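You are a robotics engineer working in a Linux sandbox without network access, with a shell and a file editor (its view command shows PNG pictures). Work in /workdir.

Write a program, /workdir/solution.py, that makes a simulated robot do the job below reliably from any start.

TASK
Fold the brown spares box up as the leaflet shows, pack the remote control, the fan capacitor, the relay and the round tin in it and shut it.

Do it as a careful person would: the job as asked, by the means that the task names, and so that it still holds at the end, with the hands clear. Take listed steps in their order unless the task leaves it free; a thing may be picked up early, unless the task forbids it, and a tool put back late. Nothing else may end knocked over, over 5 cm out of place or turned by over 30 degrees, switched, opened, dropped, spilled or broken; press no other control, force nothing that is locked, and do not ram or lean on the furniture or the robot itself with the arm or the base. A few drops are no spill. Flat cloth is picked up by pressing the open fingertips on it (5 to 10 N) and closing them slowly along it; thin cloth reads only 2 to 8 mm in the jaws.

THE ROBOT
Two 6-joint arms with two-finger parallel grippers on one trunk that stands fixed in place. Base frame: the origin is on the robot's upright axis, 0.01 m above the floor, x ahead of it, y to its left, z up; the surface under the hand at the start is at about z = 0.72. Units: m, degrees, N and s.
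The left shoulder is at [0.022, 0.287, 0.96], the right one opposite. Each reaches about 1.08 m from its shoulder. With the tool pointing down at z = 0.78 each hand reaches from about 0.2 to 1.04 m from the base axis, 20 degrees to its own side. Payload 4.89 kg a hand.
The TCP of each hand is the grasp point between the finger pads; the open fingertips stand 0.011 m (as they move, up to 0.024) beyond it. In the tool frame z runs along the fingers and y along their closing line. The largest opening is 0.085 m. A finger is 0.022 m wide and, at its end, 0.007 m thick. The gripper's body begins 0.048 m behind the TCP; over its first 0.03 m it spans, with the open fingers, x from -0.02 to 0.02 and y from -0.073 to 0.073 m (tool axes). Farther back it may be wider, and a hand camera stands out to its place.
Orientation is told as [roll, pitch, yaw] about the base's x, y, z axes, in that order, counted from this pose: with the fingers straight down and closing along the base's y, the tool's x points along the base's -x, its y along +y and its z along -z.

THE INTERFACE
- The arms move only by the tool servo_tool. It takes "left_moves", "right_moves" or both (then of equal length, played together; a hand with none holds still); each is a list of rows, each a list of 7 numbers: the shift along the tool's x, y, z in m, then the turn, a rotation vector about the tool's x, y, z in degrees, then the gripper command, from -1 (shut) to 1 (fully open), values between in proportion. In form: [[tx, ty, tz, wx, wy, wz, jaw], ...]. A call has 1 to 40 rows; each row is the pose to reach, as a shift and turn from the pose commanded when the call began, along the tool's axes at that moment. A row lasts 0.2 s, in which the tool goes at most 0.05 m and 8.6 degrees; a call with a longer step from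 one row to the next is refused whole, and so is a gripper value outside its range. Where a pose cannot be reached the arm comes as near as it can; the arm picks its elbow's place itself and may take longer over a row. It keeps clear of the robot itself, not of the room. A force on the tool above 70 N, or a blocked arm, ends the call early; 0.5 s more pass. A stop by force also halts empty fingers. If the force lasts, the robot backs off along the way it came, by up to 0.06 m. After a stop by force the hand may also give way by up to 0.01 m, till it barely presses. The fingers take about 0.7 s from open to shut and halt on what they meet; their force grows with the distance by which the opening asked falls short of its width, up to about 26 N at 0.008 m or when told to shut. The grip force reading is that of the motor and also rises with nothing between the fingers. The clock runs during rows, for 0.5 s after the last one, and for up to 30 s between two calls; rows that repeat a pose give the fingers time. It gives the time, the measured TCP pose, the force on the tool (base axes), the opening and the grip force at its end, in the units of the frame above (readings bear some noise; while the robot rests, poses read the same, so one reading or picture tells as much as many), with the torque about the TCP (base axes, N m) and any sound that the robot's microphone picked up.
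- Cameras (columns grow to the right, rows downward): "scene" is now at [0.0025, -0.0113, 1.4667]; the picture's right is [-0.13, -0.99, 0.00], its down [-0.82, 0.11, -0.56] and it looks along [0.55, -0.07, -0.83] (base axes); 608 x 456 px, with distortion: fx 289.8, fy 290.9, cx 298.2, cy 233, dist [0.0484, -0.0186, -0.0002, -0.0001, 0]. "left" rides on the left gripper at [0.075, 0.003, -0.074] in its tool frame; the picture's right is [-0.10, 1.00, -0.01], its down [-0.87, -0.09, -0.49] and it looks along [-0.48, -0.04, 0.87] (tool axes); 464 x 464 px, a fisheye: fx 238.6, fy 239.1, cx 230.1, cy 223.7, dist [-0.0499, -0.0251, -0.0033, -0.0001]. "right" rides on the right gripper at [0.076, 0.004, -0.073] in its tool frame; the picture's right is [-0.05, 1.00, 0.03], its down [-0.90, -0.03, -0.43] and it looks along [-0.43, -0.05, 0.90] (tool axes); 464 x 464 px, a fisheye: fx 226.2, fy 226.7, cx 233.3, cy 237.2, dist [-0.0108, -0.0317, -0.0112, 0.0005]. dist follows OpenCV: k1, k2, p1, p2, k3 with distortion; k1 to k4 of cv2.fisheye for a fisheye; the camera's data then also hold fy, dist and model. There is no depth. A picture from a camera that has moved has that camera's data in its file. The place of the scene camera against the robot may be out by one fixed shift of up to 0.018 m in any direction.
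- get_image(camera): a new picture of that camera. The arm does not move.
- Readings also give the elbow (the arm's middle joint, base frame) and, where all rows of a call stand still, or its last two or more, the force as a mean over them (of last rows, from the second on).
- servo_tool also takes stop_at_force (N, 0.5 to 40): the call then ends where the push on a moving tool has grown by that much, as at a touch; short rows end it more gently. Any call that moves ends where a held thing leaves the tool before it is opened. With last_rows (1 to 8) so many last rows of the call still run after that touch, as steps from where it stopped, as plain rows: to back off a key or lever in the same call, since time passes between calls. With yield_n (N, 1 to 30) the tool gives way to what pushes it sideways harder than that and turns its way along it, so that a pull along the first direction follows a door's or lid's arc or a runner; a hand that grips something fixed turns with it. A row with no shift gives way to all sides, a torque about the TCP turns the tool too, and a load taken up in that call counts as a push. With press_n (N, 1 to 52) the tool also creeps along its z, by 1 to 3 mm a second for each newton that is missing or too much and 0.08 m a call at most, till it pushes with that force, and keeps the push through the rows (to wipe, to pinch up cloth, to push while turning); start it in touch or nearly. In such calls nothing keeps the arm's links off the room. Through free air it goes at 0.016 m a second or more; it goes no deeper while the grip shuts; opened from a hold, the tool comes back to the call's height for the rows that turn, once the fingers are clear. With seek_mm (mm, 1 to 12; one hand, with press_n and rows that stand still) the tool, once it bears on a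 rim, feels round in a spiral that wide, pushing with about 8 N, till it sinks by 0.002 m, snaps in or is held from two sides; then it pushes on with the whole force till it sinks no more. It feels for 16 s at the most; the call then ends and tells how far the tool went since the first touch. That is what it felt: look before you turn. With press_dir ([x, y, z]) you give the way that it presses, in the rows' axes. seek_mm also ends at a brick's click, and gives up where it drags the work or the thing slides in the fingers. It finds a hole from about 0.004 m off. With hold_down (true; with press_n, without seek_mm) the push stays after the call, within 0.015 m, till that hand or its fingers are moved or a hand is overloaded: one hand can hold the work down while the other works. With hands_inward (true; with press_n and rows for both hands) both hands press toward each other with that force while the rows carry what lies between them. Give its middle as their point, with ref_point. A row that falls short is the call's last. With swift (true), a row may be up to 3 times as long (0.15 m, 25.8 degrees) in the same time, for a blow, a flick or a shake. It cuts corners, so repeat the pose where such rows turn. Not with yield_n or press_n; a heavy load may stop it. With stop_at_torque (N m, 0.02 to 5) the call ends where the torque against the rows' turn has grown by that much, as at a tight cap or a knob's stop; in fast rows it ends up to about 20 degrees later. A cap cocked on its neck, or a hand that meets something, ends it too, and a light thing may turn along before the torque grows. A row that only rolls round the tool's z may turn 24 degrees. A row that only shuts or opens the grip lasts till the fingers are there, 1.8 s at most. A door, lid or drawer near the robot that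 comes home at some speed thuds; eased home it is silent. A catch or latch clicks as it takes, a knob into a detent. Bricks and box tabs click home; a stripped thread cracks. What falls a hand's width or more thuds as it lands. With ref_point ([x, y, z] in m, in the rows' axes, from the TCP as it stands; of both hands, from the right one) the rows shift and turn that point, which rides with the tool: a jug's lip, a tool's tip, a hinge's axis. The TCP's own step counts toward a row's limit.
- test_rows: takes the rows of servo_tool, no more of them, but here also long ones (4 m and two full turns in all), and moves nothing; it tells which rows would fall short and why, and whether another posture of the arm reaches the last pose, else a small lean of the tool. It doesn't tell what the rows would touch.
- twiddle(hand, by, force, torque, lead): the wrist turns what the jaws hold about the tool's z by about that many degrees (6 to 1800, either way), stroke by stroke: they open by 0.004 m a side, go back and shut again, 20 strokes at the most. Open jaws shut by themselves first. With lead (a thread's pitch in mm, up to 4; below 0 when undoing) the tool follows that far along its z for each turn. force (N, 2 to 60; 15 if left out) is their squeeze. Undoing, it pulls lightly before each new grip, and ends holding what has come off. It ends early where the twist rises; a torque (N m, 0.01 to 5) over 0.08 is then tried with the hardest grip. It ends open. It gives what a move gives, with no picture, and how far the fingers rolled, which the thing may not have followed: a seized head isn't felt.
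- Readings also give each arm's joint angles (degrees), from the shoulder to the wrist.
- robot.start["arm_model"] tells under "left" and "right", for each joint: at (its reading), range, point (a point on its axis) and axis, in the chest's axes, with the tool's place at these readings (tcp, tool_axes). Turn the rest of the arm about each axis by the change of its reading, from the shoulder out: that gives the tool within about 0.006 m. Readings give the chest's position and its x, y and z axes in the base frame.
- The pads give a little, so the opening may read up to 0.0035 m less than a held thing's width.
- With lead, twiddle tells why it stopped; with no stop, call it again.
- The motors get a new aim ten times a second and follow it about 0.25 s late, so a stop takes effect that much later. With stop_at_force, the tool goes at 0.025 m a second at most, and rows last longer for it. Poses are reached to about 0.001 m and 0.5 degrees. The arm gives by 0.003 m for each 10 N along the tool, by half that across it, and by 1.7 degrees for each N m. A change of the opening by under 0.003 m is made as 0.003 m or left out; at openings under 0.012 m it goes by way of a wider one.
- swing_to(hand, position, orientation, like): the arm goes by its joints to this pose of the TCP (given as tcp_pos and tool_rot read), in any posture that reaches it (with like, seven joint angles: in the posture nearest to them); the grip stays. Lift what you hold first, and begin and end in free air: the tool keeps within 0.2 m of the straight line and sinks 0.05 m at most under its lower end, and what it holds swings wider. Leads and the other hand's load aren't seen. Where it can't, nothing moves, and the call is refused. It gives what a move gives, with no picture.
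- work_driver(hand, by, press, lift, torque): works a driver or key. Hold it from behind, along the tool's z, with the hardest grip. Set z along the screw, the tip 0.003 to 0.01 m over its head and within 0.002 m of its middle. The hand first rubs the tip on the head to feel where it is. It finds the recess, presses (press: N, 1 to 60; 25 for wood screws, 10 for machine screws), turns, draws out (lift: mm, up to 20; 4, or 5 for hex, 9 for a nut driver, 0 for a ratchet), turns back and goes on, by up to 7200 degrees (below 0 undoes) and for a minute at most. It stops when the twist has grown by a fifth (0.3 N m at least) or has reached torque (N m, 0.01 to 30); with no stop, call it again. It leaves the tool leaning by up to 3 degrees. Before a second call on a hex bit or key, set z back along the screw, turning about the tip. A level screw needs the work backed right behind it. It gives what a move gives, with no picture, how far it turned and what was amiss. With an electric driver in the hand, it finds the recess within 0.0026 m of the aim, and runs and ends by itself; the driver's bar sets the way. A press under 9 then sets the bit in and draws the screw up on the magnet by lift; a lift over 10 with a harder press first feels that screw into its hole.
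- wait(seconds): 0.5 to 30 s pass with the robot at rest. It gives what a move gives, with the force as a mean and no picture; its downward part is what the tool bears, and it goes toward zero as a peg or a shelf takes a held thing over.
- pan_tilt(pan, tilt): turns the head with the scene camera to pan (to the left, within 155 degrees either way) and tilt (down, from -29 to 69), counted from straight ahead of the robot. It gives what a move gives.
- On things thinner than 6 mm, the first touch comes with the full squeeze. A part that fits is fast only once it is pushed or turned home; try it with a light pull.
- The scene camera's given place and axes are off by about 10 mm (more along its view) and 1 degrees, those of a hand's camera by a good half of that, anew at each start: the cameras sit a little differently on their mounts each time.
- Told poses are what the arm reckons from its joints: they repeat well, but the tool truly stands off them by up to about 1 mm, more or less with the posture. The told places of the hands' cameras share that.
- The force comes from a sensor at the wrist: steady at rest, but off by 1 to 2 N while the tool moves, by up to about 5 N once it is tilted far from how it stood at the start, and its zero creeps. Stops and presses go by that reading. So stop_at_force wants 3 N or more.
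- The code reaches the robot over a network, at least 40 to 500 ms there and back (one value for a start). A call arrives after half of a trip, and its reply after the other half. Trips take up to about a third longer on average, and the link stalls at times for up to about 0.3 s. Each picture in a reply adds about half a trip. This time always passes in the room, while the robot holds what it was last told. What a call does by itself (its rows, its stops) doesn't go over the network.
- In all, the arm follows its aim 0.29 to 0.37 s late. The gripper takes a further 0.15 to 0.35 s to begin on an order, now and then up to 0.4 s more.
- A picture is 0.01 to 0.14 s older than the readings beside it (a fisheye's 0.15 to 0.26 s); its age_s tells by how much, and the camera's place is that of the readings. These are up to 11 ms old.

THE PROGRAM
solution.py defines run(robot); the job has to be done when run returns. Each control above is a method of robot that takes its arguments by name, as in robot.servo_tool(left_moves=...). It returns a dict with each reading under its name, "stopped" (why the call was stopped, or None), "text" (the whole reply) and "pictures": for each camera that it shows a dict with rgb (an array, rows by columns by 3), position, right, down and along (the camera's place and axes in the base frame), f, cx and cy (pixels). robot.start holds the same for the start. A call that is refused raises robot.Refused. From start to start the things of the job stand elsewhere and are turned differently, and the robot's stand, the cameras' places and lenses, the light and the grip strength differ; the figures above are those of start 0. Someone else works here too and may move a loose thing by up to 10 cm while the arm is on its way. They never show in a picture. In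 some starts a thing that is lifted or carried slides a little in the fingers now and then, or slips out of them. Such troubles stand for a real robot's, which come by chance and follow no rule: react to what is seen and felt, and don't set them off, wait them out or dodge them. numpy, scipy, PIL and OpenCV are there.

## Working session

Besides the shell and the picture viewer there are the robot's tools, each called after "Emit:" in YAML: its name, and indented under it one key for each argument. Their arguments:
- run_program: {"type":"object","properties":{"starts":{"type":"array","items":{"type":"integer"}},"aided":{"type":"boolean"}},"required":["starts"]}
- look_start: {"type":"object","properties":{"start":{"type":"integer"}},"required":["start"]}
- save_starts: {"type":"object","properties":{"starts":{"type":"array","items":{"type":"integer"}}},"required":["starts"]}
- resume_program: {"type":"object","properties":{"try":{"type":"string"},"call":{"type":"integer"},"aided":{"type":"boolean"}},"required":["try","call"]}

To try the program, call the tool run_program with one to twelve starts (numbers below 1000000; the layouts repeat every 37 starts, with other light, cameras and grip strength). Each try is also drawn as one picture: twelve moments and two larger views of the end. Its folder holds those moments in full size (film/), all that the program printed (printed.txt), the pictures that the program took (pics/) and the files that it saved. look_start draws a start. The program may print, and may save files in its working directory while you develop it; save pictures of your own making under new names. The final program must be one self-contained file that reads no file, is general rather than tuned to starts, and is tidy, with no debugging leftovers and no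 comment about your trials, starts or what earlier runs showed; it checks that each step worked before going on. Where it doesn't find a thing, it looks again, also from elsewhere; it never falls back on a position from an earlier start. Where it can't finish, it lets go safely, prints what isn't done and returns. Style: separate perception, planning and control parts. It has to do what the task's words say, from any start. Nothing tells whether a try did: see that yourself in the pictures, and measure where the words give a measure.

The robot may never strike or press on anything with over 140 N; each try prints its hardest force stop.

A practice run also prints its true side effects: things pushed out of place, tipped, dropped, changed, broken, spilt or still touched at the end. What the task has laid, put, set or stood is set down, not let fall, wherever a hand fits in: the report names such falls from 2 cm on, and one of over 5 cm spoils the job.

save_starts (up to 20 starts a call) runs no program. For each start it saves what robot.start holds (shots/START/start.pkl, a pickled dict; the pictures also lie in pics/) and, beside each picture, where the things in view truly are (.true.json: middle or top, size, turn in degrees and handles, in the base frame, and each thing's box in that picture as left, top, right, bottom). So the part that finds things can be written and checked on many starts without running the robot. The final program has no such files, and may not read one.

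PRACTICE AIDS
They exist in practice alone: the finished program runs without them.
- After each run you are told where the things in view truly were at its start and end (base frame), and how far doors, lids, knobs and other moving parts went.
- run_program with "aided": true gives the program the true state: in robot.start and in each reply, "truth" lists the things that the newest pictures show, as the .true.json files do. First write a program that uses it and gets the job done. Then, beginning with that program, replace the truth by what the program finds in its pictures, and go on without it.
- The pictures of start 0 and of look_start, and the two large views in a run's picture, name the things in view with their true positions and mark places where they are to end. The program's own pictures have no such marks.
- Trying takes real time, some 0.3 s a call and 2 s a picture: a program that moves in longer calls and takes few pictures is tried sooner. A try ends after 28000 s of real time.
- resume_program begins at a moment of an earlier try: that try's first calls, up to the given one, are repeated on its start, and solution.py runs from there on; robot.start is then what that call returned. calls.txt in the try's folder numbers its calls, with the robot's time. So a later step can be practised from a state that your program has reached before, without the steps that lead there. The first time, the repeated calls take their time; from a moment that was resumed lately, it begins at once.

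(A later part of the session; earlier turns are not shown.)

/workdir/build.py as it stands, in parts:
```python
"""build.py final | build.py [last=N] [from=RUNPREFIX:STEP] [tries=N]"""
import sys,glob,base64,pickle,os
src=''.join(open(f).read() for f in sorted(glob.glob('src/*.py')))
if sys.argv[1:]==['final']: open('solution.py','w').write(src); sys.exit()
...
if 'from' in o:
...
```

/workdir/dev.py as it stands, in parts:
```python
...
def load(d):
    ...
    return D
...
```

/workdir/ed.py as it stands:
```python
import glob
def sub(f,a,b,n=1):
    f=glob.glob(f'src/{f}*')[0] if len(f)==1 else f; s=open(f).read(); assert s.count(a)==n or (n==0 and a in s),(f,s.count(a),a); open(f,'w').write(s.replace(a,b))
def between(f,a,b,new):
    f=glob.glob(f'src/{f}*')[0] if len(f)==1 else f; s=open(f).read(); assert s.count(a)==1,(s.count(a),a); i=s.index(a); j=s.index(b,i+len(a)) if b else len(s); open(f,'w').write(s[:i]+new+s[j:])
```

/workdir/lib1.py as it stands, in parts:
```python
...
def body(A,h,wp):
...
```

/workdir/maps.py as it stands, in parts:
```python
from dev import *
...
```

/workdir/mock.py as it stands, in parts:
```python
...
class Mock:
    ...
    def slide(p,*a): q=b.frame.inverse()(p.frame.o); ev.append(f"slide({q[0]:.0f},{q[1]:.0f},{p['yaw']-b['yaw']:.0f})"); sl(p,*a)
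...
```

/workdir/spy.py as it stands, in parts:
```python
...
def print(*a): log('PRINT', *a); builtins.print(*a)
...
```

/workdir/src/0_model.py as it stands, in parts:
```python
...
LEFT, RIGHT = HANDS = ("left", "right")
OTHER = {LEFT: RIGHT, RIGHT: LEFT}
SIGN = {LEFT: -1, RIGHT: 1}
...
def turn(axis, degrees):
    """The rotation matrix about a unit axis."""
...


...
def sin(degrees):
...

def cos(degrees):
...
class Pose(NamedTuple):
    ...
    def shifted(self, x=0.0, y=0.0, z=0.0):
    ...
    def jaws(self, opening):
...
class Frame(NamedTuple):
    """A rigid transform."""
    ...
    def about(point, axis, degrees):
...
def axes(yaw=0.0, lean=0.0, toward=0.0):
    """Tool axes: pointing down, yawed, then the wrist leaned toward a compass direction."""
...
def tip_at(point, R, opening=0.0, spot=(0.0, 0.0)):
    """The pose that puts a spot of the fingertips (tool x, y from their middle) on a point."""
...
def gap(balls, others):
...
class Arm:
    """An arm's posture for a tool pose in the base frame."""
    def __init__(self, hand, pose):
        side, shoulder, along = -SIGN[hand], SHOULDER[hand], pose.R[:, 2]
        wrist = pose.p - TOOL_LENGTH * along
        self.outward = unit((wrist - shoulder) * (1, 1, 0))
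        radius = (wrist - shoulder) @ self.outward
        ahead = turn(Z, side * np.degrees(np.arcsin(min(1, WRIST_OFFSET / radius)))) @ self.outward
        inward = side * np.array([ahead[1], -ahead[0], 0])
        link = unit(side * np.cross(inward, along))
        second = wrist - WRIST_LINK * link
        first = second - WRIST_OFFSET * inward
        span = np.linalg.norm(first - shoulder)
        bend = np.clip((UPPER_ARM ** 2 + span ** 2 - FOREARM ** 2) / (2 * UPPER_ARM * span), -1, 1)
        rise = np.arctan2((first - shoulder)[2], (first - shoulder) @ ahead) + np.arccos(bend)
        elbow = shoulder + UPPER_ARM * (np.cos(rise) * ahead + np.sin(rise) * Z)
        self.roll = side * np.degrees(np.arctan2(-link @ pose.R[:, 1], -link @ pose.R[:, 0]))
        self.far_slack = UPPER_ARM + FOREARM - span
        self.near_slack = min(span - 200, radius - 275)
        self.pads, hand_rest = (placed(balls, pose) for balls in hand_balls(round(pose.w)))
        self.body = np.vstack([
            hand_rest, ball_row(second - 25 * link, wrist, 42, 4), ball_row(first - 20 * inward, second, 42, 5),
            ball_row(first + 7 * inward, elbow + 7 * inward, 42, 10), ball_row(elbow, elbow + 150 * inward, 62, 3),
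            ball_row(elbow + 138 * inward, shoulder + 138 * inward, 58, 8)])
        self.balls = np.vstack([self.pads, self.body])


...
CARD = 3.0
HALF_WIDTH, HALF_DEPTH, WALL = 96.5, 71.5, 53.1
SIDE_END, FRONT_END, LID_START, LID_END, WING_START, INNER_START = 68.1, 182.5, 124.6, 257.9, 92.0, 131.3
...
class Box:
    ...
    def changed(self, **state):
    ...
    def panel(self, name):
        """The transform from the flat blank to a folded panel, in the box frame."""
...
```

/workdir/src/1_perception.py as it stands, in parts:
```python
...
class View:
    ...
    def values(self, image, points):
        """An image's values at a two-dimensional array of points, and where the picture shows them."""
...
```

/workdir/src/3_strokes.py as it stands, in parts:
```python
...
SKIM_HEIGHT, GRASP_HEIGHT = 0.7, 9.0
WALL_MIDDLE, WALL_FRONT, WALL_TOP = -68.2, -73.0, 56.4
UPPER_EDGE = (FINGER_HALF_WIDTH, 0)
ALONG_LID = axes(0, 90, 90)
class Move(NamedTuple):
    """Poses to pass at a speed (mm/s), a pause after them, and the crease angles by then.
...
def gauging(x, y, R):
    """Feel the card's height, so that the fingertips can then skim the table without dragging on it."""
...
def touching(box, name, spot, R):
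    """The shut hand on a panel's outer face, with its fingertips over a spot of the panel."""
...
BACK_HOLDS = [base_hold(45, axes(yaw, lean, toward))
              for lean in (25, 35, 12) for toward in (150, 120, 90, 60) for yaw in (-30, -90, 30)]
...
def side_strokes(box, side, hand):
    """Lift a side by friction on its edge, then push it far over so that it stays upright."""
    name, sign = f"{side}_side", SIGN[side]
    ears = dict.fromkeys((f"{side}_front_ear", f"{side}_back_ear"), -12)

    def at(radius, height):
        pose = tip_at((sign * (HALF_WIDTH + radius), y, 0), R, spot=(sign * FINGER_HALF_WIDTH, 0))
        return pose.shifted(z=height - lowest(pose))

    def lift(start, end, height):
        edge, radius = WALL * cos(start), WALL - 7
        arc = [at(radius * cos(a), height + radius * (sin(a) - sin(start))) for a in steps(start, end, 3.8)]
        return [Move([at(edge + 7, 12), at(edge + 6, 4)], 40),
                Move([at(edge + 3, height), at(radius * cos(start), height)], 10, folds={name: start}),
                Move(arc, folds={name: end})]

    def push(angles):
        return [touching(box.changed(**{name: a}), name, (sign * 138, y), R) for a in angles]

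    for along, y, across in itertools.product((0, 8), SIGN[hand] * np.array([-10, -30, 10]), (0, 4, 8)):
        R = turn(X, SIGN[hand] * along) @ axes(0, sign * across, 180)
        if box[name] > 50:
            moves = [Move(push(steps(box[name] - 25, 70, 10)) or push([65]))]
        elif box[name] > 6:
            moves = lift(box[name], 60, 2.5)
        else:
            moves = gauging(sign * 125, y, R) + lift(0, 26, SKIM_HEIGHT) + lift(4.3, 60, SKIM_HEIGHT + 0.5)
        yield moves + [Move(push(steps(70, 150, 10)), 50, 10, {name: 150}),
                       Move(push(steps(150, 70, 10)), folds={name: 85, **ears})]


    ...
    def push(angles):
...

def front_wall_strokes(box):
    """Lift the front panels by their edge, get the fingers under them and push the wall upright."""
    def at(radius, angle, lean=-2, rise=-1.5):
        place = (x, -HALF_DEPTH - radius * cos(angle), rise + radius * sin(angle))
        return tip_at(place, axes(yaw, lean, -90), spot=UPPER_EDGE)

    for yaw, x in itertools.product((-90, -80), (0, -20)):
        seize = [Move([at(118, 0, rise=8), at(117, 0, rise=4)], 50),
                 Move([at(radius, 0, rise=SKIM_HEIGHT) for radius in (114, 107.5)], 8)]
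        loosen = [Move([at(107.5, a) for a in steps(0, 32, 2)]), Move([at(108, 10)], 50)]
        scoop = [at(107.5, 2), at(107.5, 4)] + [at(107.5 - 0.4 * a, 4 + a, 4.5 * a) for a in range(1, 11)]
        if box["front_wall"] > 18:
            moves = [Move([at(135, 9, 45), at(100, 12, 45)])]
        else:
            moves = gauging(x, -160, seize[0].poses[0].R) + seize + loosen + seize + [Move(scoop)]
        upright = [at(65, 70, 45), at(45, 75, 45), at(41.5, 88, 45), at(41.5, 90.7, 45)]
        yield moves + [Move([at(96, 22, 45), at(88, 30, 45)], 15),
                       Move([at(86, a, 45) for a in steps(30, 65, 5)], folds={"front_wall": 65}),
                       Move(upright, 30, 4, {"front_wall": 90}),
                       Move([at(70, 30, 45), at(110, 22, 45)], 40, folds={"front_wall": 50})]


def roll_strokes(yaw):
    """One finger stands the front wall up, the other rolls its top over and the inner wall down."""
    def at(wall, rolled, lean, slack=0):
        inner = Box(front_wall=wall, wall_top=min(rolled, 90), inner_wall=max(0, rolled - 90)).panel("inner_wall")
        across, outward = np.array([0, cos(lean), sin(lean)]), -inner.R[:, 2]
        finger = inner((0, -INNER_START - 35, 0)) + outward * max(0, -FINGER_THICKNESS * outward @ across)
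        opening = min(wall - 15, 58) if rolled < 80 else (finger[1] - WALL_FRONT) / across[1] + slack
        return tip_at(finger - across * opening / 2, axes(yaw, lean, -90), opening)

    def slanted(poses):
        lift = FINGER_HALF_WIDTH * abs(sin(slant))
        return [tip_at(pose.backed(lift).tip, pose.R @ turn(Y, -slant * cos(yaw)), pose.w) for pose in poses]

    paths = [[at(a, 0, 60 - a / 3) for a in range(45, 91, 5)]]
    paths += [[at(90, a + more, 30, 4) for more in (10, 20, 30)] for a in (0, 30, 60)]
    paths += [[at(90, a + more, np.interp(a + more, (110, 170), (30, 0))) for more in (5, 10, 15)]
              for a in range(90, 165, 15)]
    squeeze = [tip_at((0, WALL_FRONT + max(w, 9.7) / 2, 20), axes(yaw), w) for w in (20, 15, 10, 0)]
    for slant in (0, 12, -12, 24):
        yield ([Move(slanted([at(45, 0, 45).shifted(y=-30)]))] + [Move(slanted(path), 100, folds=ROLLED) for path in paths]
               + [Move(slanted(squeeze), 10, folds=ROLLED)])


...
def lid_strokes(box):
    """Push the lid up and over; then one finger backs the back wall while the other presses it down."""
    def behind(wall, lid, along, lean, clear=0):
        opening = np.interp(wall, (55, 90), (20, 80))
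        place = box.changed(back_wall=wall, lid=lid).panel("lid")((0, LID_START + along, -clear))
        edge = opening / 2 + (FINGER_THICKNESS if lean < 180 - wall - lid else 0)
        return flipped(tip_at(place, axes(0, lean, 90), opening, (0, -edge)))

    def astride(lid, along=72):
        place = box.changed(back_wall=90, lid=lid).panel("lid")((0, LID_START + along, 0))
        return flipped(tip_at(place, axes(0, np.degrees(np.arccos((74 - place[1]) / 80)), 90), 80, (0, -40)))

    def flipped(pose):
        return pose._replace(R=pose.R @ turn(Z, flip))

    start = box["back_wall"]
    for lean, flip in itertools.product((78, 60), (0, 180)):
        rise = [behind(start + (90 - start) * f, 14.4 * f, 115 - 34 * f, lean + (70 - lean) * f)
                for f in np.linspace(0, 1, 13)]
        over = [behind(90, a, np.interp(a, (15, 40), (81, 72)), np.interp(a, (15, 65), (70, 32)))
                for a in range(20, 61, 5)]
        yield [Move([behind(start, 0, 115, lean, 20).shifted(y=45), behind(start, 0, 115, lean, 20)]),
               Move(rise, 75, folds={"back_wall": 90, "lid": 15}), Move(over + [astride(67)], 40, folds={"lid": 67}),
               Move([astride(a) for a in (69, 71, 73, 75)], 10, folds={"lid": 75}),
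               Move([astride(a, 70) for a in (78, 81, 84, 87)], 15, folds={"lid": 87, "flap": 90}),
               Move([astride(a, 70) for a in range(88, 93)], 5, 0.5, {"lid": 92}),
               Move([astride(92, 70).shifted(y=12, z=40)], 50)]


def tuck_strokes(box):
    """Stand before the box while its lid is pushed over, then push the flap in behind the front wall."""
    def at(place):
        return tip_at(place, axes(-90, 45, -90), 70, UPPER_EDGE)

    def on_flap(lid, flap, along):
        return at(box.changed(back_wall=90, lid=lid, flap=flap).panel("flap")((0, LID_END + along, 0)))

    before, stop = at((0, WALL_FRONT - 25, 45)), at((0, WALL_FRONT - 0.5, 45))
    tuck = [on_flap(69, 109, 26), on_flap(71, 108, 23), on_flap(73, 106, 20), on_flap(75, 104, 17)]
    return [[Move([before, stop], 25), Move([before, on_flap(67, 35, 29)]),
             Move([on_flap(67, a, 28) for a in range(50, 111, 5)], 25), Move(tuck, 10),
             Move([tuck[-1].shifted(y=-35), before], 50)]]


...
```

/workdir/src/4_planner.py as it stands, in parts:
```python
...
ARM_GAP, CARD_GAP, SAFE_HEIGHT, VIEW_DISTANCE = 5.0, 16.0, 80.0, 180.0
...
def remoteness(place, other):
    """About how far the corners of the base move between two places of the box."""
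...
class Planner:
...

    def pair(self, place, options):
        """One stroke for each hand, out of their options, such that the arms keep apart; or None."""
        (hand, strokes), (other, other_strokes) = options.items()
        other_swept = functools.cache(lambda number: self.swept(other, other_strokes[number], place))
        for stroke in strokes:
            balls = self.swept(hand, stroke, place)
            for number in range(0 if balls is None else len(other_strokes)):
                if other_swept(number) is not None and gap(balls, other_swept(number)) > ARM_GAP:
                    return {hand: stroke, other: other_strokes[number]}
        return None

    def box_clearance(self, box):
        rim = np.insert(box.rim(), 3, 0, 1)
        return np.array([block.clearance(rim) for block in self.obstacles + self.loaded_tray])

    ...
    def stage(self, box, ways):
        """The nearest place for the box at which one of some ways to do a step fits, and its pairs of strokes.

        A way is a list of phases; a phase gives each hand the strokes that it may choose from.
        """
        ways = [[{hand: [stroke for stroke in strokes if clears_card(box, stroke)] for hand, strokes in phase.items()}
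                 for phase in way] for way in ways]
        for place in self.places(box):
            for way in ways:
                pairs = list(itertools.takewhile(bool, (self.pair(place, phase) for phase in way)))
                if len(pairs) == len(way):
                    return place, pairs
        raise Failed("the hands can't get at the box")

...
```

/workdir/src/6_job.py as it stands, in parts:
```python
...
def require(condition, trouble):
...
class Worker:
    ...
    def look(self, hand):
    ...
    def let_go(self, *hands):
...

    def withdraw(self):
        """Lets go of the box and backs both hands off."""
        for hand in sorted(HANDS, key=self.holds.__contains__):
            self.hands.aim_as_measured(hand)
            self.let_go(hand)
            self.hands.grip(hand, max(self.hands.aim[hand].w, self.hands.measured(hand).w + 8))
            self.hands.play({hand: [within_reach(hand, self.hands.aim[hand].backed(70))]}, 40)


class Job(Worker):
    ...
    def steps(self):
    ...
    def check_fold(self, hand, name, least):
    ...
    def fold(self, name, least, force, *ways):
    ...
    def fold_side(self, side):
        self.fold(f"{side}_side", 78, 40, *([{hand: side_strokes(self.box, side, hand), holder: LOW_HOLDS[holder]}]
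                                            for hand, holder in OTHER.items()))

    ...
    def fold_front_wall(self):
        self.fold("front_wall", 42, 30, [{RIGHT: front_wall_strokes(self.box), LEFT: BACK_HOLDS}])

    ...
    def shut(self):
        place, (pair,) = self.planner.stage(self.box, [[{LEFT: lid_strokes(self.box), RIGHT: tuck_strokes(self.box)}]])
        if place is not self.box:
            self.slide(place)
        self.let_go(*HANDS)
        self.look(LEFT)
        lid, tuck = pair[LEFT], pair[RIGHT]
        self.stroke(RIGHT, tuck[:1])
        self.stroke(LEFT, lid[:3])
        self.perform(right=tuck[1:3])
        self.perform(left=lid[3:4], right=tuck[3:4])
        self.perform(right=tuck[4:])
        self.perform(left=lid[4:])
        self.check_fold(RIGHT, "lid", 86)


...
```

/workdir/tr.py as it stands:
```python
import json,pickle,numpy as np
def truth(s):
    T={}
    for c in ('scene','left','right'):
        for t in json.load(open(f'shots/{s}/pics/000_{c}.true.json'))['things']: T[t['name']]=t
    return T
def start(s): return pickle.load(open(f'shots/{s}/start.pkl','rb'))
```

```bash
cd /workdir && cat $(ls -d runs/* | tail -1)/log.txt | cut -c1-700
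```

```text
# right hand would fall short: row 8, 9, 10, 11, 12, 13, 14, 15, 16, 17, 18, 19, 20, 21, 22, 23, 24, 25, 26, 27, 28, 29, 30, 31, 32, 33, 34, 35, 36, 37, 38, 39, 40 (row 8: the arm would meet the other arm; short by 0.006 m and 2.0 degrees; no clear posture reaches the last pose from here; it does with the tool turned by [9.0, 10.0, 6.0] degrees about the base axes)
```

```bash
cd /workdir && cat > t6.py <<'E'
from dev import *
import collections
C=collections.defaultdict(list)
for P,L,t in pickle.load(open(glob.glob(f'runs/{sys.argv[1]}*/probe.pkl')[0],'rb')):
    m=re.search(r'\(row (\d+): ([^;]*)',t); A=Arm(LEFT,L)
    def g(p):
        B=Arm(RIGHT,p); D=cdist(A.body[:,:3],B.body[:,:3])-A.body[:,3:]-B.body[:,3]; i,j=np.unravel_index(D.argmin(),D.shape); return round(D.min()),int(i),int(j),B.body[j,:3]-A.body[i,:3]
    if not m: C['ok'].append(min(g(p)[0] for p in P)); continue
    k=int(m[1])-1; a=g(P[k]); C[(m[2][-12:],a[1],a[2])].append((a[0],tuple(map(int,a[3]))))
for k,v in sorted(C.items(),key=str): print(k,len(v),v[:7])
print(A.body[76:])
E
python3 t6.py 056; python3 - <<'E'
import pickle
s=pickle.load(open('/workdir/shots/0/start.pkl','rb'))
for k,v in s['arm_model']['left'].items(): print(k,v)
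E
```

```text
ok 1 [35]
('he other arm', 84, 53) 7 [(20, (97, -66, 2)), (19, (98, -63, 5)), (19, (95, -66, 1)), (16, (90, -68, 2)), (17, (98, -59, 5)), (21, (98, -66, 5)), (20, (98, -64, 5))]
('he other arm', 84, 60) 26 [(22, (96, -71, -19)), (19, (101, -60, -11)), (19, (106, -52, -15)), (20, (106, -52, -16)), (19, (104, -55, -16)), (20, (107, -52, -9)), (17, (107, -44, -10))]
('he other arm', 85, 59) 36 [(23, (102, -68, 0)), (16, (98, -61, 5)), (23, (103, -66, 3)), (23, (103, -65, 4)), (20, (101, -63, 6)), (23, (103, -64, 7)), (20, (105, -55, 10))]
[[ 138.2  557.6 1354.5   62. ]
 [ 203.4  520.5 1354.5   62. ]
 [ 268.6  483.5 1354.5   62. ]
 [ 258.1  489.4 1354.5   58. ]
 [ 247.   469.7 1298.1   58. ]
 [ 235.8  450.1 1241.8   58. ]
 [ 224.6  430.4 1185.4   58. ]
 [ 213.5  410.8 1129.1   58. ]
 [ 202.3  391.1 1072.7   58. ]
 [ 191.1  371.5 1016.4   58. ]
 [ 180.   351.8  960.    58. ]]
at [15.9, 18.17, 0.0, 81.18, 99.36, 89.99, 15.87]
range [[-170.0, 170.0], [-95.0, 112.0], [0.0, 0.0], [2.0, 164.0], [-66.0, 273.0], [-170.0, 170.0], [-175.0, 175.0]]
point [[0.06, 0.42, 0.0], [0.0222, 0.2873, 0.0], [0.0222, 0.2873, 0.0], [0.1855, 0.377, 0.4038], [0.5575, 0.271, 0.3401], [0.5227, 0.1488, 0.3401], [0.6189, 0.1214, 0.2402]]
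axis [[0.0, 0.0, -1.0], [0.274, 0.9617, 0.0], [0.0, 0.0, 0.0], [0.274, 0.9617, 0.0], [-0.274, -0.9617, 0.0], [0.9617, -0.274, 0.0001], [-0.0001, 0.0002, 1.0]]
slides [False, False, False, False, False, False, False]
tcp [0.6189, 0.1214, 0.0981]
tool_axes [[-1.0, 0.0006, -0.0001], [0.0006, 1.0, -0.0002], [0.0001, -0.0002, -1.0]]
```

```bash
cd /workdir && python3 - <<'E'
from ed import *
sub('0','shoulder + 138 * inward, 58, 8)','shoulder + 138 * inward, 86, 8)')
between('3','''    def lift(start, end, height):''','''    def push(angles):
        return [touching(box.changed(**{name: a}), name, (sign * 138''','''    def lift(start, end, height):
        edge = WALL * cos(start)
        arc = [at(radius * cos(a), height + radius * (sin(a) - sin(start)))
               for a in steps(start, end, 3.8) for radius in [WALL - np.interp(a, (0, 8, 26, 40), (6, 10, 10, 7))]]
        return [Move([at(edge + 7, 12), at(edge + 6, 4)], 40),
                Move([at(edge + 3, height), at(edge - 6, height)], 10, folds={name: start}),
                Move(arc, folds={name: end})]

''')
sub('3','''            moves = gauging(sign * 125, y, R) + lift(0, 26, SKIM_HEIGHT) + lift(4.3, 60, SKIM_HEIGHT + 0.5)''','''            moves = gauging(sign * 125, y, R) + [move for end in (20, 26, 60) for move in lift(0, end, SKIM_HEIGHT)]''')
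sub('3','''"""Lift a side by friction on its edge, then push it far over so that it stays upright."""''','''"""Lift a side by friction on its edge, a little further each time, then push it far over so that it stays up."""''')
between('3','def front_wall_strokes(box):','def roll_strokes','''def tipping_strokes(box):
    """Take the box by a front ear and tip it forward, so that the table bends the front panels up."""
    crease = np.array([0, -HALF_DEPTH, CARD / 2])
    for lean, side, flip in itertools.product((0, 15, 30), (RIGHT, LEFT), (0, 180)):
        sign, ear = SIGN[side], box.panel(f"{side}_front_ear")
        R = turn(Z, -sign * (90 + lean)) @ ALONG_LID @ turn(Z, flip)
        pose = ear(tip_at((sign * (HALF_WIDTH + 12), -SIDE_END - 30, CARD / 2), R))
        arc = [Frame.about(crease, X, angle)(pose) for angle in range(0, 46, 3)]
        yield [Move([pose.jaws(30)]), Move([pose]), Move(arc, dwell=1), Move(arc[::-1], folds={"front_wall": 20}),
               Move([pose.jaws(30)])]


def front_wall_strokes():
    """Get the fingers under the front panels and push the wall upright."""
    def at(radius, angle):
        place = (x, -HALF_DEPTH - radius * cos(angle), radius * sin(angle) - CARD / 2)
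        return tip_at(place, axes(yaw, 45, -90), spot=UPPER_EDGE)

    for yaw, x in itertools.product((-90, -80), (0, -20)):
        yield [Move([at(135, 10), at(100, 13)]), Move([at(96, 22), at(88, 30)], 25),
               Move([at(86, a) for a in steps(30, 65, 5)], folds={"front_wall": 65}),
               Move([at(65, 70), at(45, 75), at(41.5, 88), at(41.5, 90.7)], 30, 4, {"front_wall": 90}),
               Move([at(70, 30), at(110, 22)], 40, folds={"front_wall": 50})]


''')
sub('3','np.arccos((74 - place[1]) / 80)','np.arccos((72 - place[1]) / 80)')
sub('3','''Move(over + [astride(67)], 40, folds={"lid": 67}),
               Move([astride(a) for a in (69, 71, 73, 75)], 10, folds={"lid": 75}),
               Move([astride(a, 70) for a in (78, 81, 84, 87)], 15,''','''Move(over + [astride(66), astride(70)], 40, folds={"lid": 70}),
               Move([astride(a) for a in (72, 75, 78, 81)], 10, folds={"lid": 81}),
               Move([astride(a, 70) for a in (84, 87)], 15,''')
sub('3','''on_flap(69, 109, 26), on_flap(71, 108, 23), on_flap(73, 106, 20)''','''on_flap(69, 109, 21), on_flap(71, 108, 20), on_flap(73, 106, 19)''')
sub('3','''on_flap(67, 35, 29)]),
             Move([on_flap(67, a, 28)''','''on_flap(67, 35, 24)]),
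             Move([on_flap(67, a, 22)''')
between('4','    def pair(self, place, options):','    def box_clearance','''    def choose(self, place, options):
        """A stroke for one hand, or for each of both, out of their options, such that the arms keep apart; or None."""
        @functools.cache
        def swept(hand, number):
            return self.swept(hand, options[hand][number], place)

        def possible(hand):
            return ((stroke, swept(hand, number)) for number, stroke in enumerate(options[hand])
                    if swept(hand, number) is not None)

        hand = next(iter(options))
        for stroke, balls in possible(hand):
            if OTHER[hand] not in options:
                return {hand: stroke}
            for other_stroke, other_balls in possible(OTHER[hand]):
                if gap(balls, other_balls) > ARM_GAP:
                    return {hand: stroke, OTHER[hand]: other_stroke}
        return None

''')
sub('4','''                pairs = list(itertools.takewhile(bool, (self.pair(place, phase) for phase in way)))
                if len(pairs) == len(way):
                    return place, pairs''','''                chosen = list(itertools.takewhile(bool, (self.choose(place, phase) for phase in way)))
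                if len(chosen) == len(way):
                    return place, chosen''')
sub('4','and its pairs of strokes.','and the strokes of its phases.')
sub('6','''    def withdraw(self):''','''    def prepare_free(self, phase):
        """Brings the box to where some strokes fit and leaves it free there. Gives the strokes."""
        place, (strokes,) = self.planner.stage(self.box, [[phase]])
        if place is not self.box:
            self.slide(place)
        self.let_go(*HANDS)
        self.look(next(iter(strokes)))
        require(remoteness(self.box, place) < 15, "the box isn't where it was expected")
        return strokes.values()

    def withdraw(self):''')
sub('6','''        self.fold("front_wall", 42, 30, [{RIGHT: front_wall_strokes(self.box), LEFT: BACK_HOLDS}])''','''        if self.box["front_wall"] < 14:
            self.stroke(RIGHT, *self.prepare_free({RIGHT: tipping_strokes(self.box)}))
            self.check_fold(RIGHT, "front_wall", 14)
        self.fold("front_wall", 42, 30, [{RIGHT: front_wall_strokes(), LEFT: BACK_HOLDS}])''')
between('6','''        place, (pair,) = self.planner.stage(self.box, [[{LEFT: lid''','''        self.stroke(RIGHT, tuck[:1])''','''        lid, tuck = self.prepare_free({LEFT: lid_strokes(self.box), RIGHT: tuck_strokes(self.box)})
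''')
sub('6','78, 40, *(','78, 48, *(')
E
python3 build.py cheat=2 from=054_start4:17 tries=1; (python3 mock.py > mock.out 2>&1 &)
```

```text
054_start4 call 447
```

Emit:
resume_program:
  try: "054_start4"
  call: 447
  aided: true

```text
start 4: the program ran to its end; ended at 1111 s after 54 calls; force stops 0; side effects: none; picture: runs/057_start4/film.png
truly, at the start (base frame, m): brown spares box middle [0.845, 0.256, 0.732], turned -2.0 degrees; remote control middle [0.591, -0.082, 0.742], turned -65.0 degrees; brown spares box inside top [0.845, 0.258, 0.733], turned -2.0 degrees; fan capacitor middle [0.677, -0.112, 0.743], turned 88.0 degrees; relay middle [0.63, -0.158, 0.745], turned -71.0 degrees; round tin middle [0.566, -0.177, 0.742], turned -74.0 degrees; blue picking tray middle [0.61, -0.111, 0.736], turned 108.0 degrees; brown spares box left front ear middle [0.718, 0.163, 0.732], turned to -0.0 degrees (shut 90.0, open 0.0); brown spares box left side middle [0.721, 0.26, 0.732], turned to 0.0 degrees (shut 90.0, open 0.0); brown spares box left back ear middle [0.725, 0.358, 0.732], turned to 0.0 degrees (shut 90.0, open 0.0); brown spares box front wall middle [0.841, 0.158, 0.732], turned to -0.0 degrees (shut 90.0, open 0.0); brown spares box wall top middle [0.84, 0.128, 0.732], turned to -0.0 degrees (shut 90.0, open 0.0); brown spares box inner wall middle [0.839, 0.098, 0.732], turned to -0.0 degrees (shut 90.0, open 0.0)
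truly, at the end (base frame, m): brown spares box middle [0.822, 0.216, 0.732], turned 13.0 degrees; remote control middle [0.814, 0.254, 0.742], turned -76.0 degrees; brown spares box inside top [0.821, 0.217, 0.733], turned 13.0 degrees; fan capacitor middle [0.775, 0.183, 0.743], turned 104.0 degrees; relay middle [0.831, 0.198, 0.744], turned -77.0 degrees; round tin middle [0.884, 0.208, 0.742], turned -31.0 degrees; brown spares box left lid wing middle [0.716, 0.266, 0.838], turned to 92.2 degrees (shut 90.0, open 0.0); brown spares box lid flap middle [0.807, 0.277, 0.914], turned to 50.4 degrees (shut 90.0, open 0.0); brown spares box lid middle [0.8, 0.307, 0.838], turned to 49.7 degrees (shut 90.0, open 0.0); brown spares box left back ear middle [0.74, 0.267, 0.758], turned to 89.3 degrees (shut 90.0, open 0.0); brown spares box left side middle [0.728, 0.193, 0.758], turned to 89.6 degrees (shut 90.0, open 0.0); brown spares box back wall middle [0.801, 0.302, 0.752], turned to 50.2 degrees (shut 90.0, open 0.0); brown spares box right lid wing middle [0.892, 0.308, 0.838], turned to 96.7 degrees (shut 90.0, open 0.0); brown spares box wall top middle [0.838, 0.149, 0.785], turned to 86.5 degrees (shut 90.0, open 0.0); brown spares box right back ear middle [0.871, 0.298, 0.758], turned to 88.6 degrees (shut 90.0, open 0.0); brown spares box inner wall middle [0.837, 0.153, 0.759], turned to 92.7 degrees (shut 90.0, open 0.0)
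truly, parts that move: brown spares box left front ear turns from 90 (shut) to 0 (open) degrees: -0 at the start, -27.9 to 145.6 on the way, 89.6 at the end; brown spares box left side turns from 90 (shut) to 0 (open) degrees: 0 at the start, 0 to 146.6 on the way, 89.6 at the end; brown spares box left back ear turns from 90 (shut) to 0 (open) degrees: 0 at the start, -27.9 to 160.5 on the way, 89.3 at the end; brown spares box front wall turns from 90 (shut) to 0 (open) degrees: -0 at the start, -0 to 92.9 on the way, 89.5 at the end; brown spares box wall top turns from 90 (shut) to 0 (open) degrees: -0 at the start, -0.7 to 94.2 on the way, 86.5 at the end; brown spares box inner wall turns from 90 (shut) to 0 (open) degrees: -0 at the start, -0.5 to 121 on the way, 92.7 at the end; brown spares box right front ear turns from 90 (shut) to 0 (open) degrees: -0 at the start, -23.3 to 143.8 on the way, 89.6 at the end; brown spares box back wall turns from 90 (shut) to 0 (open) degrees: -0 at the start, -0.3 to 90.5 on the way, 50.2 at the end
shut the box: the fold isn't seen to have stayed
```

```bash
cd /workdir && ./S start4 17 | grep -v 'w85.0F';  cut -c1-260 mock.out | sed 's/ \[1[3-6] [lr]:[^]]*\]//g; s/ calls.*//' | grep -E 'FAIL|gap|[0-9]s\]|near|far|leaf'; wc -l mock.out
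```

```text
STEP 17 shut the box call=447 t=994/0
  448 L(58.4 -21.2 80.2)w49.6 LS=90 RS=90 LFE=90 RFE=90 FW=90 WT=88 IW=91 LBE=93 RBE=91 BW=40 
  449 L(43.6 395.9 266.8) LW=93 RW=98 FL=63 
  453 R(2.0 -66.5 10.2)w30.0 relay(4.7 -19.6 13.8)-90/0 
  455 R(2.1 -68.4 9.7)w9.6 moved(-0.6 2.0 0.7) control(1.3 39.0 11.8)-90/0 capacitor(-53.4 -20.7 12.8)90/0 relay(4.5 -19.4 13.8)-91/0 tin(58.4 -22.3 11.8)-45/0 
  456 R(2.2 -68.7 9.5)w9.2 moved(-4.8 -16.3 0.0) control(1.1 39.1 11.8)-90/0 capacitor(-52.7 -20.8 12.8)90/0 relay(5.0 -20.6 13.8)-91/0 tin(59.1 -22.5 11.8)-45/0 
  457 R(1.9 -68.6 10.3)w30.4 WT=86 
 LOOK0 err(0.4 -1.6 -0.2 0.3) WT=90/86 IW=90/93
  467 R(0.3 -106.8 79.6)w70.0F(0.7 -3.1 -0.6) 
  468 R(1.0 -107.0 36.5)w70.0F(0.2 -3.2 -0.1) 
  469 R(0.8 -82.8 36.7)w70.0F(0.8 -3.1 -0.1) 
  472 L(-1.0 261.6 75.7)w20.0F(-2.1 0.4 2.6) 
  474 L(-0.3 67.6 90.0)w80.8 BW=90 LID=12 control(0.8 37.2 11.8)-89/0 capacitor(-53.6 -22.9 12.8)91/0 tin(58.2 -23.7 11.8)-44/0 
  475 L(-0.2 37.1 60.6)w80.8 LID=67 relay(4.1 -22.2 13.8)-90/0 
  476 Fl(-5.6 6.5 14.7) R(0.9 -88.6 94.3)w70.0F(2.5 -11.8 -5.0) LBE=89 BW=84 FL=53 
  477 R(1.0 -66.9 72.8)w70.0F(4.2 -9.4 -7.9) LID=65 FL=94 
  478 L(1.0 36.6 64.8)w85.6F(-5.8 5.8 26.3) R(1.6 -71.1 59.0)w69.6F(2.3 -8.9 -10.8) LID=70 FL=92 
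  479 Fl(-1.6 0.1 2.2) R(1.5 -107.3 37.2)w70.0 BW=90 LID=79 FL=50 !! stopped in row 8 (left hand): the held thing left the tool; the commanded pose is now the measured on
  480 L(0.3 35.0 42.4)w80.0F(-1.6 0.1 5.3) LID=84 
  481 L(0.3 35.3 39.1)w81.2F(-3.4 0.3 10.1) LID=86 FL=36 
  483 L(-0.0 47.4 74.5)w79.2 BW=84 LID=65 FL=50 
  484 L(-0.2 47.4 79.7)w79.2 LID=63 
  485 L(50.4 412.2 265.5) RBE=89 BW=50 moved(1.0 -2.5 -0.4) 
  486 R(1.6 -105.0 79.5)w70.0F(0.1 -2.8 -0.7) 
  487 R(-63.9 -22.6 167.9)w84.8 LID=50 
 LOOK1 None
  CHEAT
  491 R(-58.0 -117.0 145.7)w84.8F(0.6 -3.0 0.4) 
 LOOK2 err(-0.1 0.3 -0.2 0.2) WT=90/86 IW=90/93 LID:49.2
  494 R(-58.1 -116.9 145.8)w84.8F(0.9 -2.8 0.1) 
  495 R(-117.9 99.7 184.5)w84.8F(1.5 2.3 3.0) 
 LOOK3 err(0.1 0.4 -0.2 0.1) WT=90/86 IW=90/93 LID:49.2
PRINT shut the box: the fold isn't seen to have stayed
  500 R(-117.8 99.6 184.5)w84.8F(1.3 2.3 3.0) 
 END False err(0.1 0.4 -0.2 0.1) WT=90/86 IW=90/93
1: [2 slide(20,0,0)] [5 slide(0,0,-15)] [6 gap-1] [12 slide(0,0,0)] [17 slide(0,0,15)] T=959
7: [3 slide(0,0,-15)] [4 slide(0,0,0) gap-3] [5 slide(-0,-60,15)] [6 FAIL the left hand has no free way gap-10] T=438
11: [2 slide(0,0,-30)] [4 slide(0,0,-15) FAIL the right hand has no free way] T=256
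18: [0 gap-3] [2 slide(-0,20,-30) 13s] [3 slide(-0,20,-15)] [4 slide(20,20,15) FAIL the right hand has no free way] T=279
22: [4 slide(0,0,15) FAIL the right hand has no free way] T=205
21: [5 slide(0,0,-30)] [9 slide(0,0,-15)] [10 slide(0,0,45)] [15 FAIL no hand reaches both the item and the box] T=789
31: [5 slide(0,0,-15) gap-5] [10 slide(0,0,45)] T=835
35: [5 slide(0,0,15) gap-5] [10 slide(0,0,45)] [11 slide(0,0,30)] T=877
37 mock.out
```

```bash
cd /workdir && python3 - <<'E'
from ed import *
sub('3','''before, stop = at((0, WALL_FRONT - 25, 45))''','''before, stop = at((0, WALL_FRONT - 32, 45))''')
sub('3','''Move([before, on_flap(67, 35, 24)]),''','''Move([before, before.shifted(z=65), on_flap(67, 35, 24)]),''')
sub('3','''[astride(66), astride(70)], 40, folds={"lid": 70}''','''[astride(65), astride(69)], 40, folds={"lid": 69}''')
sub('3','(72, 75, 78, 81)], 10, folds={"lid": 81}','(71, 74, 77, 80)], 10, folds={"lid": 80}')
E
python3 build.py cheat=2 from=054_start4:17 tries=1
```

```text
054_start4 call 447
```

Emit:
resume_program:
  try: "054_start4"
  call: 447
  aided: true

```text
start 4: the program ran to its end; ended at 1089 s after 42 calls; force stops 0; side effects: none; picture: runs/058_start4/film.png
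truly, at the start (base frame, m): brown spares box middle [0.845, 0.256, 0.732], turned -2.0 degrees; remote control middle [0.591, -0.082, 0.742], turned -65.0 degrees; brown spares box inside top [0.845, 0.258, 0.733], turned -2.0 degrees; fan capacitor middle [0.677, -0.112, 0.743], turned 88.0 degrees; relay middle [0.63, -0.158, 0.745], turned -71.0 degrees; round tin middle [0.566, -0.177, 0.742], turned -74.0 degrees; blue picking tray middle [0.61, -0.111, 0.736], turned 108.0 degrees; brown spares box left front ear middle [0.718, 0.163, 0.732], turned to -0.0 degrees (shut 90.0, open 0.0); brown spares box left side middle [0.721, 0.26, 0.732], turned to 0.0 degrees (shut 90.0, open 0.0); brown spares box left back ear middle [0.725, 0.358, 0.732], turned to 0.0 degrees (shut 90.0, open 0.0); brown spares box front wall middle [0.841, 0.158, 0.732], turned to -0.0 degrees (shut 90.0, open 0.0); brown spares box wall top middle [0.84, 0.128, 0.732], turned to -0.0 degrees (shut 90.0, open 0.0); brown spares box inner wall middle [0.839, 0.098, 0.732], turned to -0.0 degrees (shut 90.0, open 0.0)
truly, at the end (base frame, m): brown spares box middle [0.822, 0.215, 0.732], turned 13.0 degrees; remote control middle [0.814, 0.253, 0.742], turned -76.0 degrees; brown spares box inside top [0.821, 0.216, 0.733], turned 13.0 degrees; fan capacitor middle [0.775, 0.182, 0.743], turned 104.0 degrees; relay middle [0.831, 0.197, 0.744], turned -77.0 degrees; round tin middle [0.884, 0.207, 0.742], turned -31.0 degrees; brown spares box lid middle [0.82, 0.222, 0.784], turned to 93.2 degrees (shut 90.0, open 0.0); brown spares box wall top middle [0.838, 0.148, 0.785], turned to 86.5 degrees (shut 90.0, open 0.0); brown spares box left lid wing middle [0.732, 0.198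, 0.764], turned to 92.8 degrees (shut 90.0, open 0.0); brown spares box left side middle [0.728, 0.192, 0.758], turned to 89.6 degrees (shut 90.0, open 0.0); brown spares box lid flap middle [0.836, 0.156, 0.76], turned to 86.5 degrees (shut 90.0, open 0.0); brown spares box inner wall middle [0.837, 0.152, 0.759], turned to 92.7 degrees (shut 90.0, open 0.0); brown spares box front wall middle [0.839, 0.145, 0.758], turned to 89.5 degrees (shut 90.0, open 0.0); brown spares box left back ear middle [0.74, 0.266, 0.758], turned to 89.5 degrees (shut 90.0, open 0.0); brown spares box back wall middle [0.805, 0.286, 0.758], turned to 87.7 degrees (shut 90.0, open 0.0); brown spares box right lid wing middle [0.908, 0.24, 0.764], turned to 96.7 degrees (shut 90.0, open 0.0)
truly, parts that move: brown spares box left front ear turns from 90 (shut) to 0 (open) degrees: -0 at the start, -0 to -0 on the way, -0 at the end; brown spares box left side turns from 90 (shut) to 0 (open) degrees: 0 at the start, 0 to 89.6 on the way, 89.6 at the end; brown spares box left back ear turns from 90 (shut) to 0 (open) degrees: 0 at the start, 0 to 93.2 on the way, 89.5 at the end; brown spares box front wall turns from 90 (shut) to 0 (open) degrees: -0 at the start, -0 to 89.6 on the way, 89.5 at the end; brown spares box wall top turns from 90 (shut) to 0 (open) degrees: -0 at the start, -0 to 88.1 on the way, 86.5 at the end; brown spares box inner wall turns from 90 (shut) to 0 (open) degrees: -0 at the start, -0 to 92.7 on the way, 92.7 at the end; brown spares box right side turns from 90 (shut) to 0 (open) degrees: 89.6 at the start, 89.6 to 89.6 on the way, 89.6 at the end; brown spares box right back ear turns from 90 (shut) to 0 (open) degrees: 90.7 at the start, 89.4 to 91.2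 on the way, 89.5 at the end
```

```bash
cd /workdir && ./S start4 17 | grep -v 'w85.0F' | tail -n +12; cat t1.py
```

```text
  469 R(1.0 -83.3 36.7)w70.0F(0.6 -3.1 -1.1) 
  474 L(-0.1 67.4 89.0)w81.2F(-1.7 1.8 3.0) BW=90 LID=12 control(0.3 36.7 11.8)-89/0 capacitor(-52.8 -23.9 12.8)91/0 tin(59.0 -24.2 11.8)-44/0 
  475 L(0.4 37.2 60.0)w81.2F(-1.0 1.1 2.8) LID=67 relay(4.9 -22.9 13.8)-90/0 
  476 R(0.7 -84.6 94.7)w70.0F(0.6 -3.6 -0.6) 
  477 R(1.5 -65.3 76.5)w70.4F(0.1 -6.8 -0.2) LBE=90 BW=86 LID=73 FL=96 
  478 L(0.3 35.0 50.8)w80.8F(-0.8 0.7 3.5) R(1.4 -68.9 63.8)w70.0F(0.5 -3.0 -0.2) LID=82 FL=94 
  479 R(2.0 -115.5 37.0)w70.0F(0.1 -3.1 0.1) 
  480 L(0.2 35.1 41.0)w80.8F(-0.5 -0.9 3.0) BW=87 LID=88 FL=91 
  481 L(-0.0 35.1 34.6)w80.8 LID=93 FL=87 
  485 L(50.9 412.7 265.9) moved(0.2 -2.7 0.3) 
  486 R(1.0 -112.6 79.2)w70.0F(0.5 -3.3 -0.6) 
 LOOK1 err(-0.1 0.6 -0.2 0.1) LFE=90/0 RFE=90/0 WT=90/86 IW=90/93 LBE=94/90 LID=91/93 FL=90/86 LID:90.9
  CHEAT
 END True err(0.0 0.0 -0.2 0.0) LFE=90/0 RFE=90/0 WT=90/86 IW=90/93
ALL DONE t=1088/94
from mock import *
import traceback
orig=Worker.travel
def travel(self,hand,goal,*a):
    try: return orig(self,hand,goal,*a)
    except Failed as e:
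        if not hasattr(e,'seen'):
            e.seen=1; print([f.name for f in traceback.extract_stack()[2:-1]],list(self.holds)); other=self.hands.arm(OTHER[hand])
            for nm,p in (('start',self.hands.measured(hand)),('goal',goal),('goal up',within_reach(hand,goal.shifted(z=max(0,self.box['z']+80-goal.tip[2]))))):
                a=Arm(hand,p); print('  ',hand,nm,V(self.box.frame.inverse()(p.tip)),'far,near,roll,leaf,bin,gap,card',V([a.far_slack,a.near_slack,a.roll,*[b.clearance(a.balls) for b in self.planner.obstacles],gap(a.balls,other.balls),self.box.clearance(a.balls)]))
        raise
Worker.travel=travel
for n in sys.argv[1:]: dry(int(n))
```

```bash
cd /workdir && python3 - <<'E'
from ed import *
sub('3','''on_flap(69, 109, 21), on_flap(71, 108, 20), on_flap(73, 106, 19), on_flap(75, 104, 17)''','''on_flap(69, 119, 21), on_flap(71, 116, 20), on_flap(73, 112, 19), on_flap(75, 108, 17)''')
sub('3','range(50, 111, 5)','range(50, 121, 10)')
E
python3 t1.py 7 11 18 22 | cut -c1-220; python3 maps.py 7 11 18 22 21 1
```

```text
['lock_front_wall', 'take_hold', 'stroke'] ['right']
   left start (0.0 45.0 20.2) far,near,roll,leaf,bin,gap,card (515.2 101.8 -65.7 185.6 288.8 -10.2 15.0)
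   left goal (65.0 -65.5 66.9) far,near,roll,leaf,bin,gap,card (282.6 334.4 83.4 53.6 310.1 25.2 8.3)
   left goal up (65.0 -65.5 80.0) far,near,roll,leaf,bin,gap,card (279.6 337.4 83.4 59.9 316.7 26.0 20.8)
7: [3 slide(0,0,-15)] [4 slide(0,0,0) gap-3] [5 slide(-0,-60,15)] [6 FAIL the left hand has no free way gap-10] T=438 calls=190 cpu=10
['fold_front_ear', 'fold', 'prepare', 'slide', 'slide', 'take_hold', 'stroke', 'travel', 'travel'] []
   right start (19.9 -59.2 149.4) far,near,roll,leaf,bin,gap,card (33.0 584.0 112.3 253.8 343.5 44.9 98.0)
   right goal (-96.5 -0.3 12.2) far,near,roll,leaf,bin,gap,card (20.2 596.8 -9.8 290.3 299.2 -31.1 1.8)
   right goal up (-96.5 -0.3 80.0) far,near,roll,leaf,bin,gap,card (18.6 598.4 -9.8 307.8 299.2 -32.2 23.1)
11: [2 slide(0,0,-30)] [4 slide(0,0,-15) FAIL the right hand has no free way] T=256 calls=106 cpu=6
['fold_front_ear', 'fold', 'prepare', 'slide', 'slide', 'take_hold', 'stroke', 'travel', 'travel'] []
   right start (98.7 -65.8 126.8) far,near,roll,leaf,bin,gap,card (146.1 470.9 147.5 166.4 377.6 94.4 63.5)
   right goal (-96.5 -0.3 12.2) far,near,roll,leaf,bin,gap,card (33.0 584.0 12.6 285.1 309.3 -102.2 1.8)
   right goal up (-96.5 -0.3 80.0) far,near,roll,leaf,bin,gap,card (31.5 585.5 12.6 317.8 309.3 -109.2 23.1)
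18: [0 gap-3] [2 slide(-0,20,-30) 13s] [3 slide(-0,20,-15)] [4 slide(20,20,15) FAIL the right hand has no free way] T=279 calls=118 cpu=19
['fold_front_ear', 'fold', 'prepare', 'slide', 'slide', 'take_hold', 'stroke', 'travel', 'travel'] []
   right start (22.6 -55.6 151.0) far,near,roll,leaf,bin,gap,card (35.5 581.5 111.4 241.1 360.1 50.4 97.6)
   right goal (-96.5 -0.3 12.2) far,near,roll,leaf,bin,gap,card (25.1 591.9 -5.0 281.7 348.8 -17.6 1.8)
   right goal up (-96.5 -0.3 80.0) far,near,roll,leaf,bin,gap,card (23.3 593.7 -5.0 310.1 348.8 -26.6 23.1)
22: [4 slide(0,0,15) FAIL the right hand has no free way] T=205 calls=85 cpu=6
```

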